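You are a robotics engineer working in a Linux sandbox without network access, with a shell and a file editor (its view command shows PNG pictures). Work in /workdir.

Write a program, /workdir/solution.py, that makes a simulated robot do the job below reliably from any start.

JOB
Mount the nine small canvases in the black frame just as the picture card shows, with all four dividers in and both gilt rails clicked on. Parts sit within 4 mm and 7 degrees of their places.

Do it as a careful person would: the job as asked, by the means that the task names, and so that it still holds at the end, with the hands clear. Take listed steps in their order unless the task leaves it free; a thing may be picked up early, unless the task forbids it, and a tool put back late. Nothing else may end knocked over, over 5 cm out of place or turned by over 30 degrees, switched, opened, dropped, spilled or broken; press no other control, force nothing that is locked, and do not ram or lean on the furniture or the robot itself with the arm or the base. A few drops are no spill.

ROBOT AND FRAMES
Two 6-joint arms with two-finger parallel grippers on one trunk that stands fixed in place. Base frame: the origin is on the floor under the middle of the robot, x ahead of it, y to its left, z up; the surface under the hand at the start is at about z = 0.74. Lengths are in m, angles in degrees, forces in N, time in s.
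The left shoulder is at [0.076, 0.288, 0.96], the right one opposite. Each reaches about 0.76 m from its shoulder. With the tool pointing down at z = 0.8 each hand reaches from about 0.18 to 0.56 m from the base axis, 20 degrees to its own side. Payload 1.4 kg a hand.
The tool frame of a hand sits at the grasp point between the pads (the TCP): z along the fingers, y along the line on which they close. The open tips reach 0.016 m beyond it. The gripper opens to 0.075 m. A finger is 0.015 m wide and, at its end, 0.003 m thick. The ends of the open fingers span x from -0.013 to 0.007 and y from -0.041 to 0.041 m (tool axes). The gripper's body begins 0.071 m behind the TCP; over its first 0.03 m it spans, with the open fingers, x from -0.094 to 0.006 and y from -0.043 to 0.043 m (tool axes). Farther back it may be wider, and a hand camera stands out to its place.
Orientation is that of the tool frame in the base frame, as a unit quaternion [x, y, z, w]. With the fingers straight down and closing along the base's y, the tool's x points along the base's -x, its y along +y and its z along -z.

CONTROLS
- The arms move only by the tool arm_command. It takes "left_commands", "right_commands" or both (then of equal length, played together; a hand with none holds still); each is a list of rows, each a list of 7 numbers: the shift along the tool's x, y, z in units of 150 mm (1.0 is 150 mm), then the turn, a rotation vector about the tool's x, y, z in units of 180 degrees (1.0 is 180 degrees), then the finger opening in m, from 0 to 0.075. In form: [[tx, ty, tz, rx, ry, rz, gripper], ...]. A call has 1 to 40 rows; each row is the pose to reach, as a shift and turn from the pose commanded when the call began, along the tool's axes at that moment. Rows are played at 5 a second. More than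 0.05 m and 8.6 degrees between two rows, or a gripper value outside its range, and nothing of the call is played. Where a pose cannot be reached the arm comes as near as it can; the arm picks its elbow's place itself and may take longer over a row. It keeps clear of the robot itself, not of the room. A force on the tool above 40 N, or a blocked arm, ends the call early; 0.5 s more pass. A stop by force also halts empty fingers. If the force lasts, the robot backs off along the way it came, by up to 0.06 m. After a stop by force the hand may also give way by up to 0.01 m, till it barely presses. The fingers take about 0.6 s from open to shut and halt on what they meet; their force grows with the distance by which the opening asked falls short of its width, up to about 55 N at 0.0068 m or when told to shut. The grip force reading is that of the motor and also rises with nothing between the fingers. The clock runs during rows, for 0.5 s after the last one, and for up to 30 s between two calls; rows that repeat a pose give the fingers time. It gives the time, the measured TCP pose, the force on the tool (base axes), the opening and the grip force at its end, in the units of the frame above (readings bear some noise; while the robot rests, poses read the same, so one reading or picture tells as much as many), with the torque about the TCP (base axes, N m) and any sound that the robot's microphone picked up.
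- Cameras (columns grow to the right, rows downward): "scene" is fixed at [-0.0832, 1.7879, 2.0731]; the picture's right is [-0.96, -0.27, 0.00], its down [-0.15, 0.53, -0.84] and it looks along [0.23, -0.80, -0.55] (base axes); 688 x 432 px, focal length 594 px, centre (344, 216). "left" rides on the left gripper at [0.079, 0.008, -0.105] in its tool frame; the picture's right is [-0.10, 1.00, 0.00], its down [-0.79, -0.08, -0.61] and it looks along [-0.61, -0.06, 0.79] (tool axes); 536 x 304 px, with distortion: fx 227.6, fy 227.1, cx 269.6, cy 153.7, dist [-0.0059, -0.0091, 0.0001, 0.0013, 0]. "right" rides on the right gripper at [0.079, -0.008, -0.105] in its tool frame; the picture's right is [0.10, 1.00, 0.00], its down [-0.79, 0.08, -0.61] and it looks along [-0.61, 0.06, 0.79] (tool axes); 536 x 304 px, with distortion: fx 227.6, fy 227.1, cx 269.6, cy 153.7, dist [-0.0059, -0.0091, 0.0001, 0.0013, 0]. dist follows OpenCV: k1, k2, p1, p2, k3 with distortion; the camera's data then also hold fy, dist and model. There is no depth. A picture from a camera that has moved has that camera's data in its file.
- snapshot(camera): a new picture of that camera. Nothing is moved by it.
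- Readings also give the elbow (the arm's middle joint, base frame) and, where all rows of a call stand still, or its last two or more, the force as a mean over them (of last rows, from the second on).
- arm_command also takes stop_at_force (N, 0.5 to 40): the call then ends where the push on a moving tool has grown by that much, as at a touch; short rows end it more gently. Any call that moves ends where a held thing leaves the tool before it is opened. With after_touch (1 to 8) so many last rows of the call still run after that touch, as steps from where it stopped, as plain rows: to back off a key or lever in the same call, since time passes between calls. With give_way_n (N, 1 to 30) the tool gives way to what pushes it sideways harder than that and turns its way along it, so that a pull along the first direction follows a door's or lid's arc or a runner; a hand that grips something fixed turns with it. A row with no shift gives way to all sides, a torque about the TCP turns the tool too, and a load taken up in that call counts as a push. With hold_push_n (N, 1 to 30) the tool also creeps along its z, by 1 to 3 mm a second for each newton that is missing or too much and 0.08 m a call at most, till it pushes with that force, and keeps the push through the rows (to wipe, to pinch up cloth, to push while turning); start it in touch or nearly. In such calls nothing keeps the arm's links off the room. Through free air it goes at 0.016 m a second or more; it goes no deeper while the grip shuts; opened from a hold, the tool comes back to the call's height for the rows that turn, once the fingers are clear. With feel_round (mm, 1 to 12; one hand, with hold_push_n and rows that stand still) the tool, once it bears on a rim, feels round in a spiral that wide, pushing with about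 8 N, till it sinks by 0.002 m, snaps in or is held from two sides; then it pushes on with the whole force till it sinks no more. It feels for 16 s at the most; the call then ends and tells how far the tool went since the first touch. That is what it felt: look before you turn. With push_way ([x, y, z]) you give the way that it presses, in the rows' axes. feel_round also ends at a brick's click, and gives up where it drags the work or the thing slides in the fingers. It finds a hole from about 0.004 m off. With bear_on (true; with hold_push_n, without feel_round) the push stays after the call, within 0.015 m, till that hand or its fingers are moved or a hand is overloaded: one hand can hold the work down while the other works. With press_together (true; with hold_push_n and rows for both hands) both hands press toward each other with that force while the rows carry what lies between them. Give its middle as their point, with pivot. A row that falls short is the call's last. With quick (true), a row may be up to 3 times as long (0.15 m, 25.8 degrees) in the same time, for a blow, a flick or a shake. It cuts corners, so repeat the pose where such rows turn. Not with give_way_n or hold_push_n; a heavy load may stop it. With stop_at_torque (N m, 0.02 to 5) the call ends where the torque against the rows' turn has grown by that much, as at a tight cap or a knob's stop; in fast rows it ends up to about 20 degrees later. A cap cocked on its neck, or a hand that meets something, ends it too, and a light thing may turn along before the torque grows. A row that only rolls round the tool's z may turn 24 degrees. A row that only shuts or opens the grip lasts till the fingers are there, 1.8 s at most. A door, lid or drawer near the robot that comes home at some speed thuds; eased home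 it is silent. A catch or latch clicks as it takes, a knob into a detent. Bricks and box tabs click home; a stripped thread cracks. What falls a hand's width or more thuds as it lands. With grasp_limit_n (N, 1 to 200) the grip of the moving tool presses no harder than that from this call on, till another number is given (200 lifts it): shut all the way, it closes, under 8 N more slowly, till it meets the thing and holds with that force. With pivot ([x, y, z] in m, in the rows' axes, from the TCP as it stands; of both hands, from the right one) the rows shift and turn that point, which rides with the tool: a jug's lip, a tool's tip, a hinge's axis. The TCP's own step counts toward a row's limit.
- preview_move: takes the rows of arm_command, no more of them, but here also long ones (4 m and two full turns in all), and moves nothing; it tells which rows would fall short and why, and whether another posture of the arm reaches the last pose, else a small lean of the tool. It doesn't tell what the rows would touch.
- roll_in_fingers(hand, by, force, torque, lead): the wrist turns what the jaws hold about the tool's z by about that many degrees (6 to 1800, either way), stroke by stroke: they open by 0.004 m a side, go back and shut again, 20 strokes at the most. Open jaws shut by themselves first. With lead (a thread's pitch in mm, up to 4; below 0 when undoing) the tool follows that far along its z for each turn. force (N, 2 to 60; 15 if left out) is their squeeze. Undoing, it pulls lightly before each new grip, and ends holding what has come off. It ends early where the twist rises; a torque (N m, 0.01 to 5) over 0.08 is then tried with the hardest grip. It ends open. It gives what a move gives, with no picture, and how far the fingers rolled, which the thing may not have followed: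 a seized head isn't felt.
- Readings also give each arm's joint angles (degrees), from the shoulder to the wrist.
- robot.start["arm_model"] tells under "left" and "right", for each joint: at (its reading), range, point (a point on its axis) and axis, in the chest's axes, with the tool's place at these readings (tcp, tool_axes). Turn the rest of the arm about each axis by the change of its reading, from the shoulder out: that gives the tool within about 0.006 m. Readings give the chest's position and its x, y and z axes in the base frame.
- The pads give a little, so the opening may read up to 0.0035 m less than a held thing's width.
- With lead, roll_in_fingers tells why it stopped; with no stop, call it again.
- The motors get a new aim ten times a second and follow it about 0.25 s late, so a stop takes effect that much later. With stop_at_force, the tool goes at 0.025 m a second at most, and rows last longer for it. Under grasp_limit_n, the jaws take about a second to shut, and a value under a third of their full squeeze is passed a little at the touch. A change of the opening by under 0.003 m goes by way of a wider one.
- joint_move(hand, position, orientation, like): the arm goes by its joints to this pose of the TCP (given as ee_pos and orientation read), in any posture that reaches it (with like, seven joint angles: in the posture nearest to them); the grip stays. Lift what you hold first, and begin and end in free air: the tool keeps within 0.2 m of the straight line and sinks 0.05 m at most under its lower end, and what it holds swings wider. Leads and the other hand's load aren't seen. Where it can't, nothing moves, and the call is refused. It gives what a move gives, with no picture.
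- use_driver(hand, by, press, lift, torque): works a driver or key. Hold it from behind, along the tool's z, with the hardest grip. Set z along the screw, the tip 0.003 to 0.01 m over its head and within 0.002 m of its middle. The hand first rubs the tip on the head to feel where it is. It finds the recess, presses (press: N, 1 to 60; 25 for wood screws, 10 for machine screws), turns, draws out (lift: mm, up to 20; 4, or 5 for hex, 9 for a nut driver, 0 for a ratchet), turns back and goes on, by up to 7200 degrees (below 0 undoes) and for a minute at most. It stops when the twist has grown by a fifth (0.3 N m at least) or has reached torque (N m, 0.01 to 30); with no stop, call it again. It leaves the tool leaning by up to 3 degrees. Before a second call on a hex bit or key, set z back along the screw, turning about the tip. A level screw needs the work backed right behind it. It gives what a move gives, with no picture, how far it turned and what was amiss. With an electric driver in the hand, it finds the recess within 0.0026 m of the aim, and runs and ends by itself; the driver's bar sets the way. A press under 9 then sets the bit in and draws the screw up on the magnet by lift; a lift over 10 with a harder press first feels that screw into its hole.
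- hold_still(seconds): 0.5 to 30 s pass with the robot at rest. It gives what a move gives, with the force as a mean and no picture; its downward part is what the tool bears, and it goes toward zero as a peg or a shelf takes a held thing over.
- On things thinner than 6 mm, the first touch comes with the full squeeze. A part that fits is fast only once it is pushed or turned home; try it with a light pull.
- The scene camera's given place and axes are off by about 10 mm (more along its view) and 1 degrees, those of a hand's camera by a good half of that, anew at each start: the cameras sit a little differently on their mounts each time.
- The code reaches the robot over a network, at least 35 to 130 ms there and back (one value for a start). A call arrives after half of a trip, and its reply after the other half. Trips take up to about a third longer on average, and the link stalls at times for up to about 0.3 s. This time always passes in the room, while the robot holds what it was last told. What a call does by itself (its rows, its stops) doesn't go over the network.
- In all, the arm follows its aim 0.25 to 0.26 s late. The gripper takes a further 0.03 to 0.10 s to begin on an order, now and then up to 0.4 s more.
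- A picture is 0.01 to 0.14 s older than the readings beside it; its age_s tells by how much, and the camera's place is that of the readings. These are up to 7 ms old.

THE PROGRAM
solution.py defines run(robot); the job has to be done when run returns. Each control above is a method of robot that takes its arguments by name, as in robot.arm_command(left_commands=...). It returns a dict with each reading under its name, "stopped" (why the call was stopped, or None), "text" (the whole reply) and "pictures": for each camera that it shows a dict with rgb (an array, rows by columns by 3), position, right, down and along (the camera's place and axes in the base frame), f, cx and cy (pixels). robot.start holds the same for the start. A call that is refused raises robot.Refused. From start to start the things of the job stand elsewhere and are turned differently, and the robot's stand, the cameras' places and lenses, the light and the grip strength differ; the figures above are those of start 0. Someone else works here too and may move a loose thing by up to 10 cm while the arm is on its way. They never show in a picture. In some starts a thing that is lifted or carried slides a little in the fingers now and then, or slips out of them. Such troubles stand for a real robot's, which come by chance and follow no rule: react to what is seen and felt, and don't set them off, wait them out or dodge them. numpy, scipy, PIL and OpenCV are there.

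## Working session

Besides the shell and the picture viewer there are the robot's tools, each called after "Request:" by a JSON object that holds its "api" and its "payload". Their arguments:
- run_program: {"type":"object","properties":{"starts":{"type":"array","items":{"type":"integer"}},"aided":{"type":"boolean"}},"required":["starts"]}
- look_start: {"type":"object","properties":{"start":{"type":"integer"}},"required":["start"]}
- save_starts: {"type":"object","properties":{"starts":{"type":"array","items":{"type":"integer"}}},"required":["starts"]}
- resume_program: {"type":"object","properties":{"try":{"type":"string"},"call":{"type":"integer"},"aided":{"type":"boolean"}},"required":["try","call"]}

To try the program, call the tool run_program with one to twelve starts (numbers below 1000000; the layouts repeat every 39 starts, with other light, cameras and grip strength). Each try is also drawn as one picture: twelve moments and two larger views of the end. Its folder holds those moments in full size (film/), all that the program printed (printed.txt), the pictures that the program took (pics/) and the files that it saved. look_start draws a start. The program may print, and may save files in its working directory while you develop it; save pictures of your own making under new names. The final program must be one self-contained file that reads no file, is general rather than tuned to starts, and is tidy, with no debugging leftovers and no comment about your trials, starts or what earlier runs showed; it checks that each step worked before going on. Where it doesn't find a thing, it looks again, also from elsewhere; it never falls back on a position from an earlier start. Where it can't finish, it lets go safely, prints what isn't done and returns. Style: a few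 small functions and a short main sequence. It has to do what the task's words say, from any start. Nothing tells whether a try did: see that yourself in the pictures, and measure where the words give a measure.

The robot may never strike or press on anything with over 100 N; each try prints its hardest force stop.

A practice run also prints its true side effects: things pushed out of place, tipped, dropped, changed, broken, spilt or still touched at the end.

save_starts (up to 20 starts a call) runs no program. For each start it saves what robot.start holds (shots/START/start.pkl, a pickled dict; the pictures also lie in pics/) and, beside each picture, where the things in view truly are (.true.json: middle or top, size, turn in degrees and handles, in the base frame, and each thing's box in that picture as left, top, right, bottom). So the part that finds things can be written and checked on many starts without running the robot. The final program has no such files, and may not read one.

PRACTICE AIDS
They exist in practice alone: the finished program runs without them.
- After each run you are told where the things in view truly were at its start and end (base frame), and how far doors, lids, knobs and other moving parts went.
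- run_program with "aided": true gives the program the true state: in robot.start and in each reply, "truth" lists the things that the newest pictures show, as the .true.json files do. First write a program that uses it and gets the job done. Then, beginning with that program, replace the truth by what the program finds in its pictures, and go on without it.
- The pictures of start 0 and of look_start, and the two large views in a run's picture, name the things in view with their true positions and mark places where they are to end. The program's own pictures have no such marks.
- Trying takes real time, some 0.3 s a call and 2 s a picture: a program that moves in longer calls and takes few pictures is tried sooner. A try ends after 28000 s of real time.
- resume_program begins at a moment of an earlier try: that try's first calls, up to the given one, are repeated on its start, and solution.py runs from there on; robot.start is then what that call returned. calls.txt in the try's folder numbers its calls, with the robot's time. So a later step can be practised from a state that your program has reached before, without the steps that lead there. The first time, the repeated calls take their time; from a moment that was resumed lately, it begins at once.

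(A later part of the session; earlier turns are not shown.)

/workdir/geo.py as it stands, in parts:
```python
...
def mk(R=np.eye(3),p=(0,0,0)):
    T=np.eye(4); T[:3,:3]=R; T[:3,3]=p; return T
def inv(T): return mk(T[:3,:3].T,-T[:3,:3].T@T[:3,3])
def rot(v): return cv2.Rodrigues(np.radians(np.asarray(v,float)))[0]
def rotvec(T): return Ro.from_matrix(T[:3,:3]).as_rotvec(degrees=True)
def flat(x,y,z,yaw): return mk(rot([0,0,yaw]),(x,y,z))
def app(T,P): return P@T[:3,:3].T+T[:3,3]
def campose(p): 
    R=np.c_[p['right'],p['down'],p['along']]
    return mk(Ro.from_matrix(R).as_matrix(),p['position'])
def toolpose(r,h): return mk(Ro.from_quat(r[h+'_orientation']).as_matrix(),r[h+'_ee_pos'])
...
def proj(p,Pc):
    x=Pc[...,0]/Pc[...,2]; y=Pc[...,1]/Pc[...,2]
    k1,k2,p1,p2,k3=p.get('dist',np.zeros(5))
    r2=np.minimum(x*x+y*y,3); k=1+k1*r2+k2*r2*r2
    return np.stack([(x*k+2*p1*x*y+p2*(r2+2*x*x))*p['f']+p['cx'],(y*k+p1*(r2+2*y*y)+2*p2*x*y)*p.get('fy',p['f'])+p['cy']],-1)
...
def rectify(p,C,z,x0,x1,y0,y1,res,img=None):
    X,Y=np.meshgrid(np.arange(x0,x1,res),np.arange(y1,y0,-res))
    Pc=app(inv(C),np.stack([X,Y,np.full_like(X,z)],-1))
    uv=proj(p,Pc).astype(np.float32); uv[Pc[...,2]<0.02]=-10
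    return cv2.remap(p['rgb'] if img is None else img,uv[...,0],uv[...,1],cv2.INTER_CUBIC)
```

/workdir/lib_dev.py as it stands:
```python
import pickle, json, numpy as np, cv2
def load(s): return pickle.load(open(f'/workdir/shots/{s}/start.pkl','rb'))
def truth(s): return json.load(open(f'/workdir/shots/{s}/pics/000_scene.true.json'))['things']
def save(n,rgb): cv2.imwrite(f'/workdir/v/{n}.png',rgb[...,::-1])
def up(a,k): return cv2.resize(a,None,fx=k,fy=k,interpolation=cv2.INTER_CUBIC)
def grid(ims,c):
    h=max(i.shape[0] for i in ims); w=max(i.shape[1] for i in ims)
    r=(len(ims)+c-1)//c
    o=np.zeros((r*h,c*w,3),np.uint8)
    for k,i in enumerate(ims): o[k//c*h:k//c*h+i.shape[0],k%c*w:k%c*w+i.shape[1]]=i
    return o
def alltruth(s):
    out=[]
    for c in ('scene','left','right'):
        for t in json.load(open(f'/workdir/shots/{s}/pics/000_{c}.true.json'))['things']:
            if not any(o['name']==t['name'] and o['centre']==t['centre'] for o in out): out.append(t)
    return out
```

View /workdir/v/a.png

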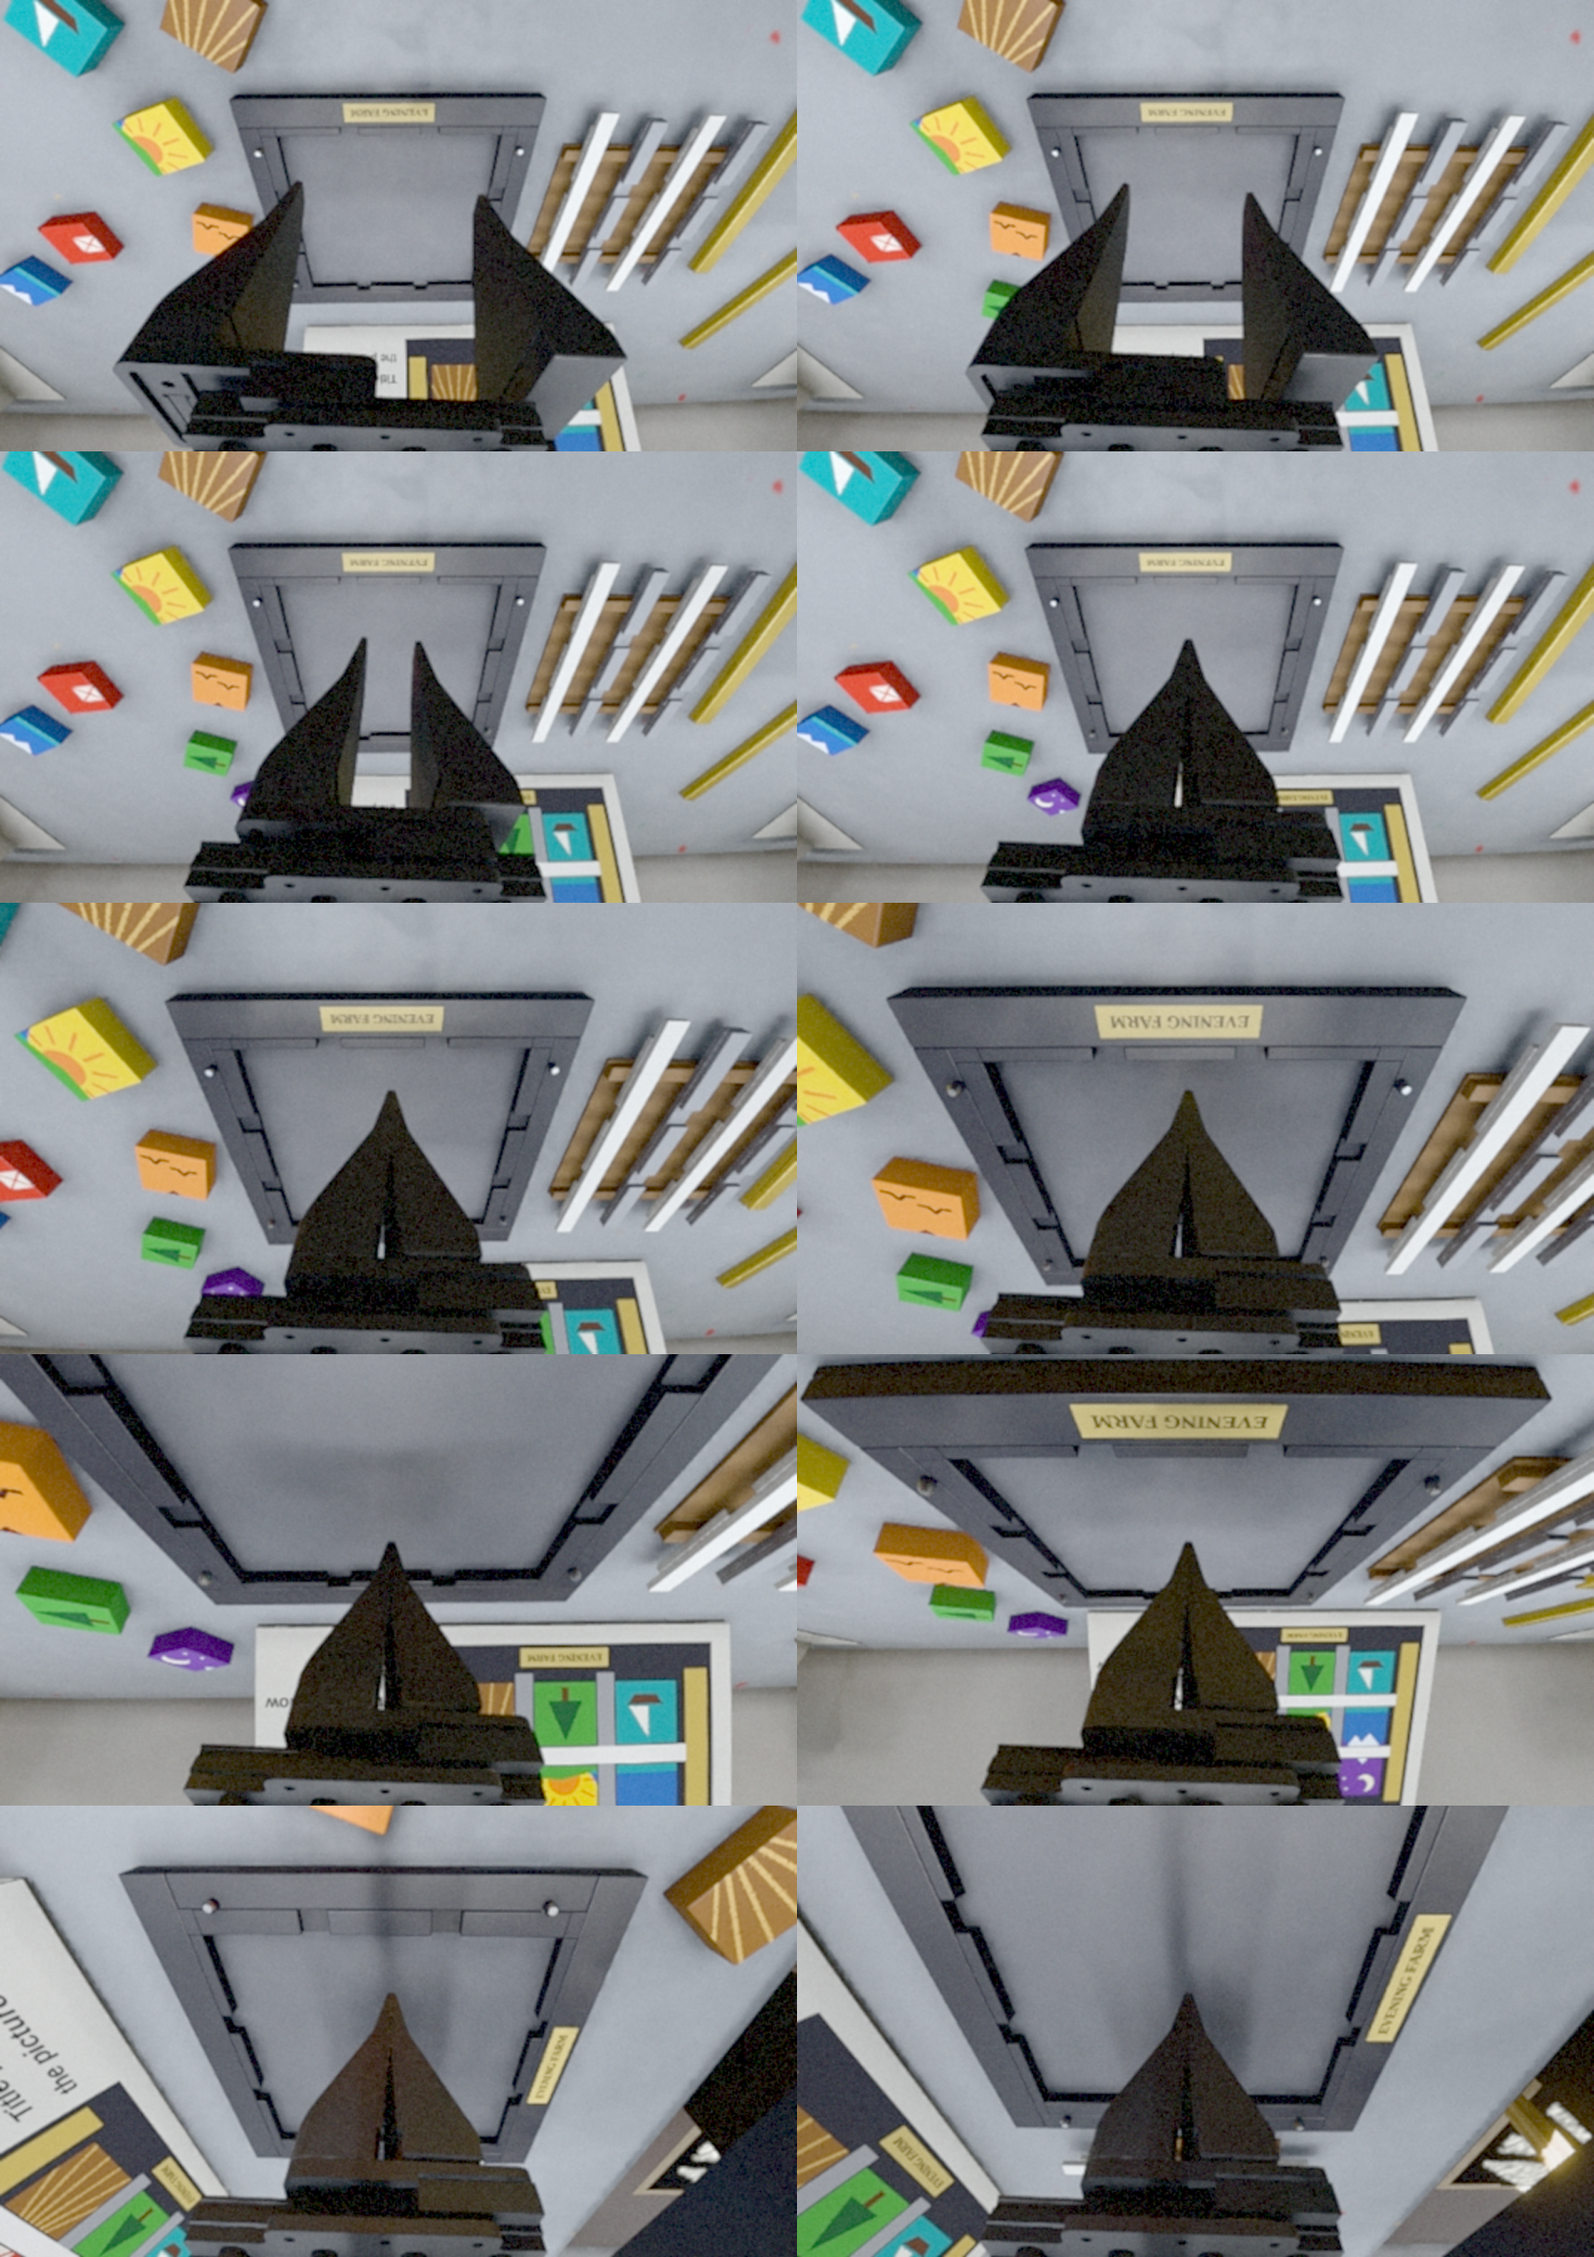

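```bash
cd /workdir; cat > edges.py <<'E'
import numpy as np, cv2, itertools
from geo import *
def hit(boxes,O,D):
    iD=(1/np.where(np.abs(D)<1e-9,1e-9,D)).astype(np.float32)
    B=(boxes-O).astype(np.float32)
    a=B[None,:,0]*iD[:,None]; b=B[None,:,1]*iD[:,None]
    lo=np.minimum(a,b); tn=lo.max(2); tf=np.maximum(a,b).min(2)
    t=np.where((tn<=tf)&(tn>0),tn,np.inf); i=t.argmin(1); k=np.arange(len(D))
    return t[k,i],i,lo[k,i].argmax(1)
def samp(img,uv):
    uv=uv.astype(np.float32); s=uv.shape[:-1]; u=uv.reshape(s[0],-1,2)
    o=cv2.remap(img,u[...,0],u[...,1],cv2.INTER_LINEAR,borderMode=cv2.BORDER_REPLICATE)
    return o.reshape(s+img.shape[2:])
class Model:
    def __init__(s,items,step=0.004):
        s.boxes=np.array([np.sort(np.reshape(b,(3,2)),1).T for b,c in items])/1000
        s.col=np.array([c for b,c in items],float)
        idx=[];fr=[];ax=[]
        for i,(lo,hi) in enumerate(s.boxes):
            for a in range(3):
                n=int((hi-lo)[a]/step+0.5)
                for u,v in itertools.product((0,1),(0,1)):
                    for k in range(n):
                        f=np.roll([(k+.5)/n,u,v],a); idx.append(i); fr.append(f); ax.append(a)
        idx,fr,ax=np.array(idx),np.array(fr),np.array(ax)
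        P=s.boxes[idx,0]+fr*(s.boxes[idx,1]-s.boxes[idx,0])
        e=np.eye(3); occ=[]
        for u,v in ((1,1),(1,-1),(-1,-1),(-1,1)):
            Q=P+2e-5*(u*e[(ax+1)%3]+v*e[(ax+2)%3])
            occ.append(((Q[:,None]>s.boxes[None,:,0])&(Q[:,None]<s.boxes[None,:,1])).all(2).any(1))
        keep=np.sum(occ,0)%2==1
        s.idx,s.fr,s.P,s.tan=idx[keep],fr[keep],P[keep],e[ax[keep]]
TABLE=np.array([130.,132,135])
def cast(scene,D):
    """scene: [(model, pose in camera)]"""
    tb=np.full(len(D),np.inf); col=np.tile(TABLE,(len(D),1))
    for m,T in scene:
        t,i,a=hit(m.boxes,inv(T)[:3,3],D@T[:3,:3]); k=t<tb
        tb[k]=t[k]; col[k]=(m.col[i]*np.where(a==2,1,np.where(m.col[i].max(1)<70,0.25,0.55))[:,None])[k]
    return tb,col
def visible(p,m,T,scene,mask=None):
    Pc=app(T,m.P); uv=proj(p,Pc); h,w=p['rgb'].shape[:2]
    k=np.flatnonzero((Pc[:,2]>0.03)&(uv[:,0]>3)&(uv[:,0]<w-4)&(uv[:,1]>3)&(uv[:,1]<h-4))
    if mask is not None: k=k[mask[uv[k,1].astype(int),uv[k,0].astype(int)]==0]
    if len(k)==0: return k,np.zeros((0,2)),np.zeros((0,3))
    k=k[cast(scene,Pc[k])[0]>0.998]
    if len(k)==0: return k,np.zeros((0,2)),np.zeros((0,3))
    t=proj(p,Pc[k]+1e-4*m.tan[k]@T[:3,:3].T)-uv[k]; t/=np.linalg.norm(t,axis=1,keepdims=True)+1e-12
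    n=t[:,::-1]*[1,-1]; d=Pc[k]/Pc[k,2:]; o=np.c_[n,np.zeros(len(k))]/p['f']
    c=[cast(scene,d+s*o)[1] for s in (-2,-0.3,0.3,2)]
    diff=c[2]-c[1]; g=(np.linalg.norm(diff,axis=1)>20)&(np.abs(c[0]-c[1]).max(1)<0.35*np.abs(diff).max(1))&(np.abs(c[3]-c[2]).max(1)<0.35*np.abs(diff).max(1))
    return k[g],n[g],diff[g]
def measure(img,uv,n,diff,rng):
    s=np.arange(-rng-1.5,rng+1.6,0.5); t=n[:,::-1]*[1,-1]
    prof=sum(samp(img,uv[:,None]+s[None,:,None]*n[:,None]+a*t[:,None]) for a in (-1.5,0,1.5))/3
    prof=np.einsum('nsc,nc->ns',prof,diff/np.linalg.norm(diff,axis=1,keepdims=True))
    g=prof[:,4:]-prof[:,:-4]; s=s[2:-2]
    pk=(g[:,1:-1]>=g[:,:-2])&(g[:,1:-1]>g[:,2:])
    j=(np.where(pk,np.sqrt(np.maximum(g[:,1:-1],0)),0)*np.exp(-0.5*(s[1:-1]/rng)**2)).argmax(1)+1; k=np.arange(len(j))
    a,b,c=g[k,j-1],g[k,j],g[k,j+1]
    off=s[j]+0.25*(a-c)/np.minimum(a-2*b+c,-1e-6)*pk[k,j-1]
    return off,np.where(pk[k,j-1],np.maximum(b,0),0)
def fit(p,m,T0,sig,others=(),mask=None,ranges=(16,10,6,4,3,2),T=None):
    T=T0.copy() if T is None else T.copy(); img0=p['rgb'].astype(np.float32)
    W=np.diag(1/np.r_[sig[:3],np.radians(sig[3:])]**2)
    for rng in ranges:
        img=cv2.GaussianBlur(img0,(0,0),0.7 if rng<8 else 1.3)
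        k,n,diff=visible(p,m,T,[(m,T)]+list(others),mask)
        if len(k)<6: return T,0,None
        uv=proj(p,app(T,m.P[k])); off,st=measure(img,uv,n,diff,rng); tgt=uv+off[:,None]*n
        w0=np.minimum(st/25,1)**2
        for it in range(5):
            Pc=app(T,m.P[k]); r=np.sum((tgt-proj(p,Pc))*n,1)
            g=p['f']*np.c_[n,-np.sum(n*Pc[:,:2],1)/Pc[:,2]]/Pc[:,2:]@T[:3,:3]
            J=np.c_[g,np.cross(m.P[k],g)]
            sc=max(rng/(2+it),0.5); w=w0/(1+(r/sc)**2)**2/sc**2
            E=inv(T)@T0; e=np.r_[E[:3,3],np.radians(rotvec(E))]
            H=J.T@(J*w[:,None])+W; d=np.linalg.solve(H,J.T@(w*r)+W@e)
            T=T@mk(rot(np.degrees(d[3:])),d[:3])
    return T,np.mean(w0*(np.abs(r)<1)),dict(k=k,n=n,tgt=tgt,r=r,w0=w0,H=H)
def draw(p,m,T,info,K=2,gam=0.6):
    im=cv2.resize((255*(p['rgb']/255.)**gam).astype(np.uint8),None,fx=K,fy=K,interpolation=cv2.INTER_CUBIC)
    if info:
        uv=proj(p,app(T,m.P[info['k']]))
        for u,r,w in zip(uv,info['r'],info['w0']):
            cv2.circle(im,tuple(np.round(((u+.5)*K-.5)*8).astype(int)),8,(0,255,0) if abs(r)<1 and w>.2 else (255,0,0),-1,cv2.LINE_AA,3)
    return im
E
cat > t1.py <<'E'
from lib_dev import *; from edges import *
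BLACK=(50,50,54);FLOOR=(90,90,94);GOLD=(200,175,90)
def frame(g):
    it=[]
    o,i,h,fl=122,g['i'],g['h'],g['fl']
    it.append(((-i,i,-g['iy'],g['iy'],0,fl),FLOOR))
    for s in (1,-1):
        it.append(((-o,o,s*g['ey'],s*o,0,h),BLACK)); it.append(((s*g['ex'],s*o,-g['ey'],g['ey'],0,h),BLACK))
        it.append(((-g['ex'],g['ex'],s*g['iy'],s*g['ey'],0,g['sy']),BLACK)); it.append(((s*i,s*g['ex'],-g['iy'],g['iy'],0,g['sx']),BLACK))
        for a,b in ((-g['ex'],-g['p']-g['w']),(-g['p']+g['w'],g['p']-g['w']),(g['p']+g['w'],g['ex'])):
            it.append(((a,b,s*g['iy'],s*g['ey'],g['sy'],h),BLACK))
        for a,b in ((-g['iy'],-g['q']-g['v']),(-g['q']+g['v'],g['q']-g['v']),(g['q']+g['v'],g['iy'])):
            it.append(((s*i,s*g['ex'],a,b,g['sx'],h),BLACK))
    it.append(((-g['tw'],g['tw'],-g['t0'],-g['t1'],h,h+0.3),GOLD))
    return it
G=dict(i=90,iy=90,h=15,fl=4,ex=105,ey=99,sx=8,sy=6,p=33,w=8,q=33,v=8,tw=35,t0=119,t1=103)
def fmask(p,gap):
    m=np.zeros((304,536),np.uint8); e=gap*900
    cv2.fillPoly(m,[np.int32([[250-e,105],[285+e,105],[365+e,215],[400+e,304],[110-e,304],[175-e,215]])],1); m[240:]=1
    return m
if __name__=='__main__':
    L=pickle.load(open('runs/005_start23/log.pkl','rb')); m=Model(frame(G)); ims=[]
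    for i in (3,4,5,10,12,9):
        l=L[i]; p=l['s']['pictures'][l['h']]; F=flat(*l['F']['centre'][:2],0.74,l['F']['yaw']); T0=inv(campose(p))@F
        best=max((fit(p,m,T0,np.array([.03,.03,.03,8,8,8]),mask=fmask(p,0),ranges=(25,20,16,10,6,4,3,2),T=T0@flat(0,0,0,a)) for a in (-5,0,5)),key=lambda x:x[1])
        T,q,info=best; E=inv(toolpose(l['r'],l['h']))@F@inv(T)@inv(campose(p))@toolpose(l['r'],l['h'])
        print(i,q,E[:3,3].round(4),rotvec(E).round(1)); ims.append(draw(p,m,T,info,1.7))
    save('a',grid(ims,2))
E
time python3 t1.py
```

```text
3 0.6977315490749355 [ 0.0026  0.0069 -0.0046] [-1.4 -1.5  5.5]
4 0.7041688937982304 [ 0.0027  0.0068 -0.0042] [-1.4 -1.6  5.3]
5 0.5665638112597515 [ 0.0023  0.0064 -0.004 ] [-1.4 -1.6  5.2]
10 0.644468860588497 [ 0.0024  0.0087 -0.0049] [ 0.4 -1.2  5.3]
12 0.5449050975905447 [ 0.0057  0.001  -0.0044] [-2.7 -1.   5.5]
9 0.5550066486597313 [ 0.0024  0.0059 -0.0071] [-1.5 -1.3  5.6]
real	0m1.952s
user	0m2.049s
sys	0m0.072s
```

View /workdir/v/a.png

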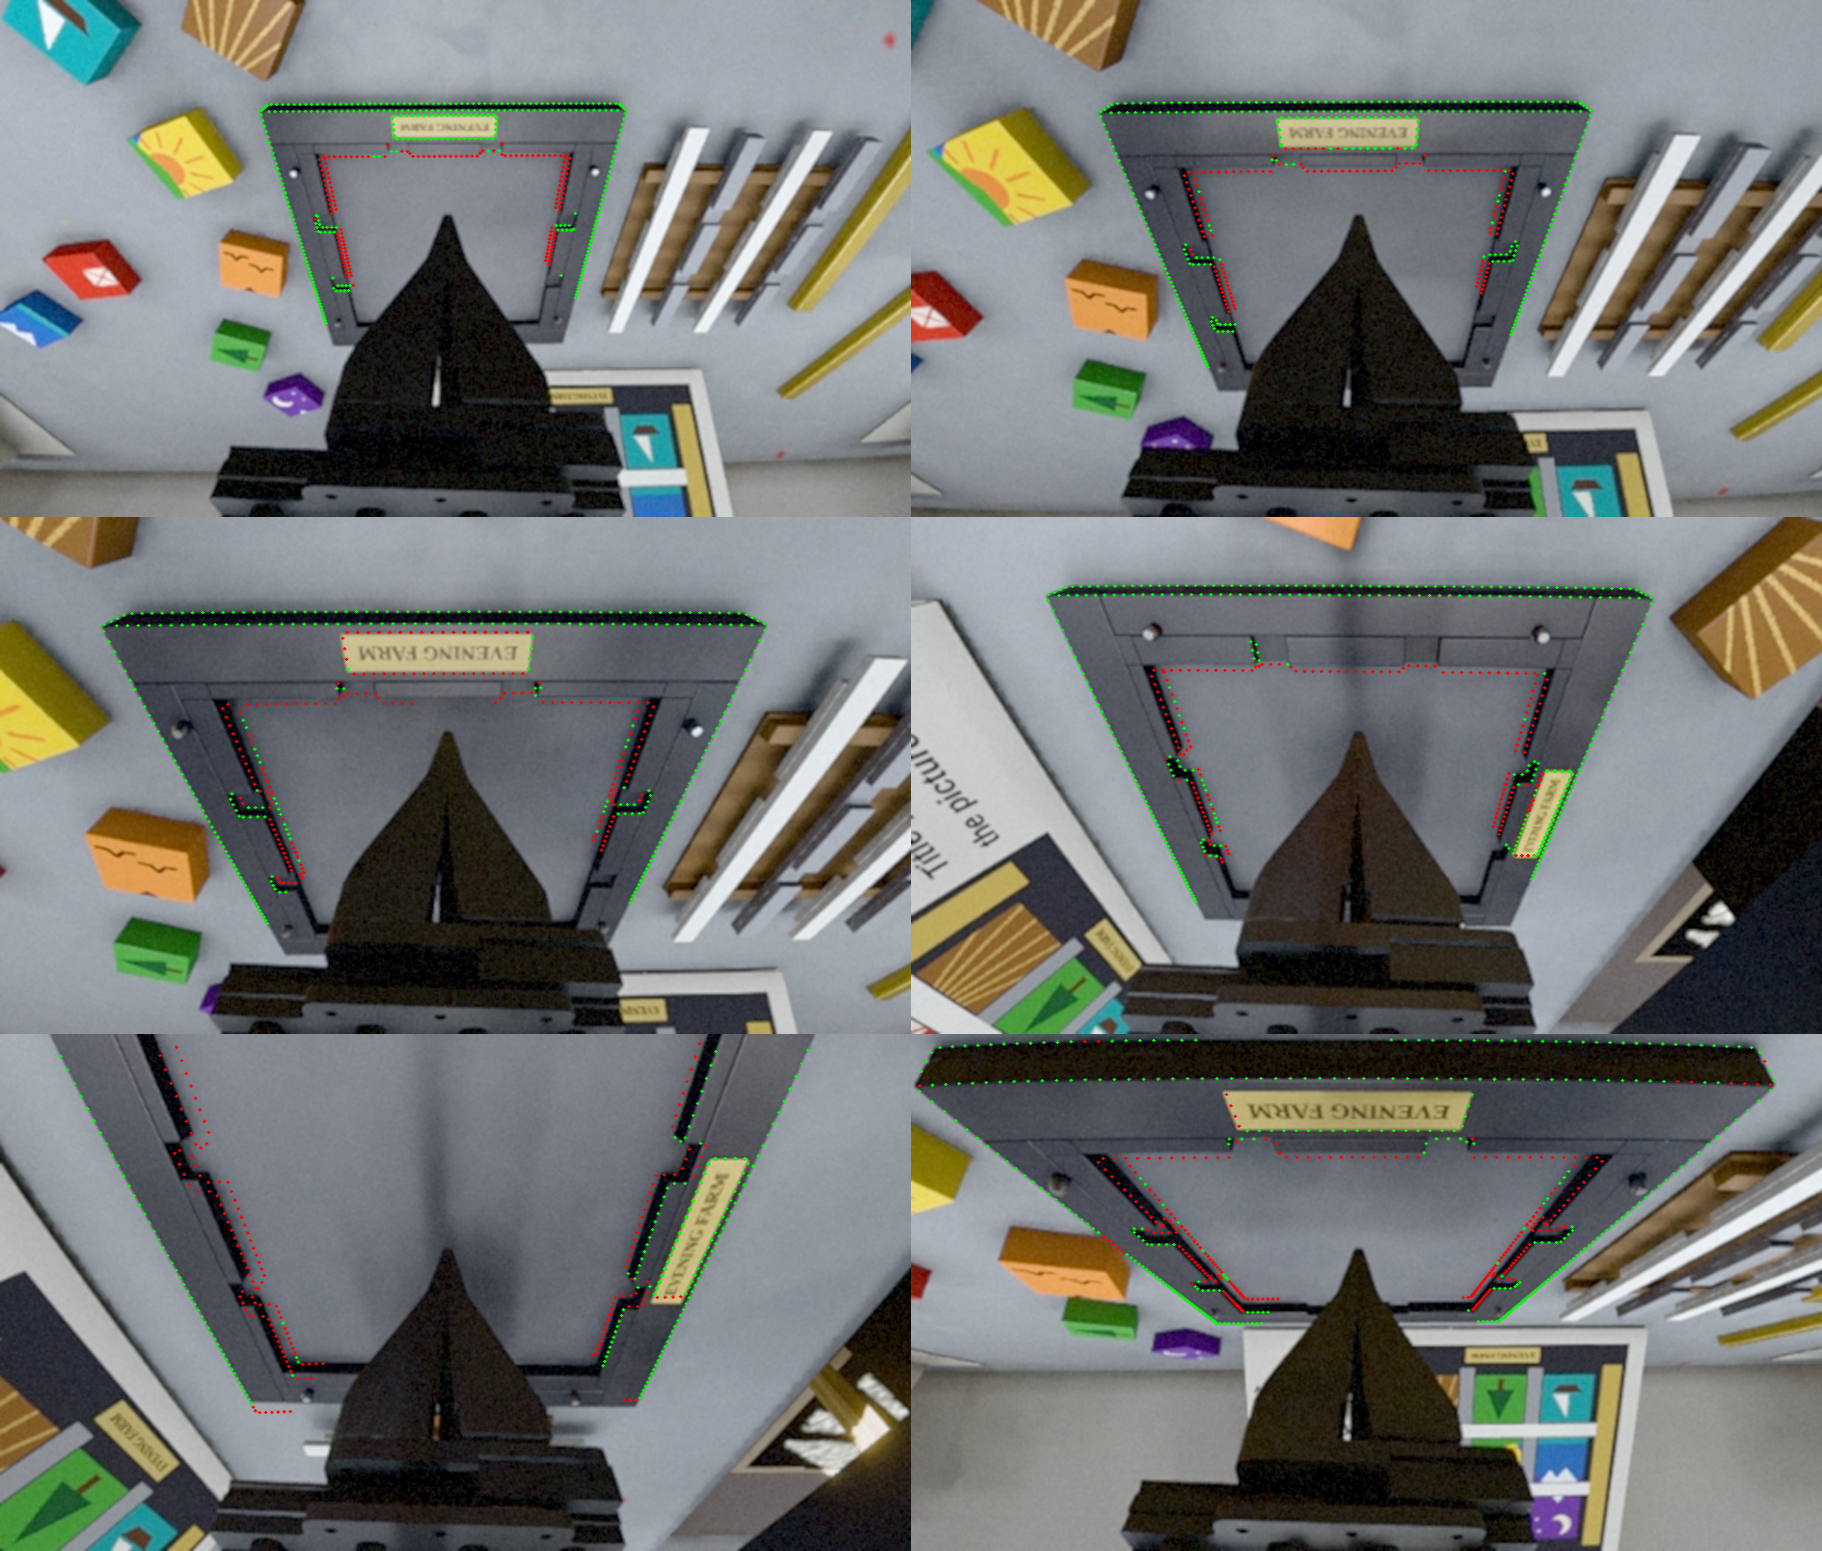

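```bash
cd /workdir; cat > t2.py <<'E'
from t1 import *
from scipy.optimize import least_squares
G.update(i=93,iy=93,ex=105.5,ey=99.5,t0=118,t1=102)
V=[]
m=Model(frame(G))
for s in (0,11,23,18,37):
    L=pickle.load(open(f'runs/005_start{s}/log.pkl','rb'))
    for h in ('right','left'):
        LL=[l for l in L if l['h']==h][3:-1]; E=None
        for l in LL:
            p=l['s']['pictures'][h]; F=flat(*l['F']['centre'][:2],0.74,l['F']['yaw']); T0=inv(campose(p))@F
            if E is None:
                T,q,info=max((fit(p,m,T0,np.array([.03,.03,.03,8,8,8]),mask=fmask(p,0),ranges=(25,20,16,10,6,4,3,2),T=T0@flat(0,0,0,a)) for a in (-5,0,5)),key=lambda x:x[1]); E=T@inv(T0)
            else: T,q,info=fit(p,m,E@T0,np.array([.01,.01,.01,3,3,3]),mask=fmask(p,0))
            V.append(dict(s=s,h=h,l=l,p=p,T=T,q=q,F=F,T0=T0))
        print(s,h,[round(float(v['q']),2) for v in V[-len(LL):]])
V=[v for v in V if v['q']>0.5]
keys=list(G)
def boxes(g): return np.array([np.sort(np.reshape(b,(3,2)),1).T for b,c in frame(g)])/1000
extra=np.zeros(3)
for it in range(5):
    m=Model(frame(G)); B0=boxes(G); dP=[]
    for k in keys:
        B=boxes({**G,k:G[k]+.01}); dP.append((B[m.idx,0]+m.fr*(B[m.idx,1]-B[m.idx,0])-m.P)/.01)
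    dP=np.array(dP); N=len(keys)+3; H=np.eye(N)*1e-3; b=np.zeros(N); rr=[]
    for v in V:
        p=v['p']=dict(v['p'],f=227.6+extra[0],fy=227.1+extra[0])
        v['T'],v['q'],I=fit(p,m,v['T'],np.array([.01,.01,.01,3,3,3]),mask=fmask(p,0),ranges=(3,3) if it<2 else (2,2)); T=v['T']; k,n=I['k'],I['n']
        Pc=app(T,m.P[k]); uv=proj(p,Pc); r=np.sum((I['tgt']-uv)*n,1)
        g=p['f']*np.c_[n,-np.sum(n*Pc[:,:2],1)/Pc[:,2]]/Pc[:,2:]@T[:3,:3]
        J=np.c_[g,np.cross(m.P[k],g)]; _,_,diff=visible(p,m,T,[(m,T)],fmask(p,0))
        img=cv2.GaussianBlur(p['rgb'].astype(np.float32).mean(2),(0,0),.7); sgn=np.sign(samp(img,(uv+1.5*n)[:,None])-samp(img,(uv-1.5*n)[:,None]))[:,0]
        A=np.c_[np.einsum('knc,nc->nk',dP[:,k],g),np.sum((uv-[p['cx'],p['cy']])*n,1)/p['f'],sgn,0*sgn]
        r=r-extra[1]*sgn
        w=I['w0']/(1+(r/(1 if it<2 else .5))**2)**2; S=np.linalg.inv(J.T@(J*w[:,None])+np.eye(6)*10); X=A.T@(J*w[:,None])
        H+=A.T@(A*w[:,None])-X@S@X.T; b+=A.T@(w*r)-X@S@(J.T@(w*r)); rr+=list(r[I['w0']>.5])
    d=np.linalg.solve(H,b)
    for k,x in zip(keys,d): G[k]+=x
    extra+=d[-3:]
    print({k:round(float(x),2) for k,x in G.items()},extra.round(2),np.median(np.abs(rr)).round(3),np.mean([v['q'] for v in V]).round(3))
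pickle.dump((V,G),open('V.pkl','wb'))
acc=0;ws=0
for v in V:
    p=v['p']; C=inv(v['T']); a=(G['h']/1000,-.13,.13,-.13,.13,.0002)
    im=rectify(p,C,*a).astype(float); w=rectify(p,C,*a,img=(1-fmask(p,0)).astype(np.float32)).clip(0,1)
    X,Y=np.meshgrid(np.arange(-.13,.13,.0002),np.arange(.13,-.13,-.0002)); dz=C[2,3]-a[0]; d2=(X-C[0,3])**2+(Y-C[1,3])**2+dz*dz
    w=w*(dz/d2**1.5)**4; acc=acc+im*w[...,None]; ws=ws+w
save('a',(255*(acc/ws[...,None]/200).clip(0,1)**.6).astype(np.uint8))
E
time python3 t2.py
```

```text
0 right [0.81, 0.81, 0.81, 0.57, 0.59, 0.69, 0.76, 0.85, 0.76, 0.73, 0.72, 0.66, 0.68]
0 left [0.84, 0.82, 0.74, 0.61, 0.58, 0.63, 0.77, 0.79, 0.73, 0.72, 0.68, 0.64, 0.63]
11 right [0.86, 0.83, 0.76, 0.39, 0.64, 0.62, 0.67, 0.46, 0.4, 0.29, 0.75, 0.36, 0.34]
11 left [0.85, 0.84, 0.79, 0.55, 0.59, 0.64, 0.76, 0.86, 0.51, 0.73, 0.71, 0.61, 0.71]
23 right [0.84, 0.83, 0.82, 0.61, 0.64, 0.71, 0.75, 0.85, 0.81, 0.74, 0.65, 0.62, 0.71]
23 left [0.83, 0.84, 0.82, 0.68, 0.66, 0.69, 0.77, 0.84, 0.7, 0.71, 0.75, 0.65, 0.66]
18 right [0.8, 0.8, 0.78, 0.57, 0.58, 0.63, 0.66, 0.39, 0.14, 0.29, 0.75, 0.37, 0.35]
18 left [0.85, 0.83, 0.76, 0.61, 0.6, 0.65, 0.62, 0.83, 0.78, 0.7, 0.72, 0.58, 0.66]
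37 right [0.83, 0.83, 0.75, 0.55, 0.64, 0.6, 0.6, 0.19, 0.19, 0.1, 0.41, 0.4, 0.36]
37 left [0.86, 0.87, 0.85, 0.61, 0.66, 0.72, 0.69, 0.84, 0.36, 0.22, 0.76, 0.59, 0.73]
{'i': 92.62, 'iy': 92.64, 'h': 15.46, 'fl': 6.06, 'ex': 105.63, 'ey': 99.69, 'sx': 9.98, 'sy': 6.24, 'p': 33.11, 'w': 7.54, 'q': 33.07, 'v': 7.51, 'tw': 35.28, 't0': 118.38, 't1': 103.56} [0.6  0.06 0.  ] 0.29 0.726
{'i': 92.52, 'iy': 92.56, 'h': 15.62, 'fl': 6.55, 'ex': 105.66, 'ey': 99.71, 'sx': 10.56, 'sy': 6.41, 'p': 33.15, 'w': 7.43, 'q': 33.1, 'v': 7.44, 'tw': 35.38, 't0': 118.45, 't1': 103.89} [0.76 0.06 0.  ] 0.164 0.889
{'i': 92.52, 'iy': 92.55, 'h': 15.66, 'fl': 6.61, 'ex': 105.66, 'ey': 99.71, 'sx': 10.64, 'sy': 6.4, 'p': 33.16, 'w': 7.42, 'q': 33.1, 'v': 7.43, 'tw': 35.39, 't0': 118.45, 't1': 103.94} [0.76 0.05 0.  ] 0.137 0.896
{'i': 92.51, 'iy': 92.54, 'h': 15.68, 'fl': 6.64, 'ex': 105.66, 'ey': 99.7, 'sx': 10.68, 'sy': 6.39, 'p': 33.16, 'w': 7.41, 'q': 33.1, 'v': 7.43, 'tw': 35.4, 't0': 118.45, 't1': 103.97} [0.78 0.04 0.  ] 0.133 0.897
{'i': 92.51, 'iy': 92.53, 'h': 15.68, 'fl': 6.65, 'ex': 105.65, 'ey': 99.7, 'sx': 10.7, 'sy': 6.38, 'p': 33.16, 'w': 7.41, 'q': 33.1, 'v': 7.43, 'tw': 35.4, 't0': 118.46, 't1': 103.98} [0.8  0.04 0.  ] 0.131 0.897
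real	0m43.472s
user	0m41.750s
sys	0m4.116s
```

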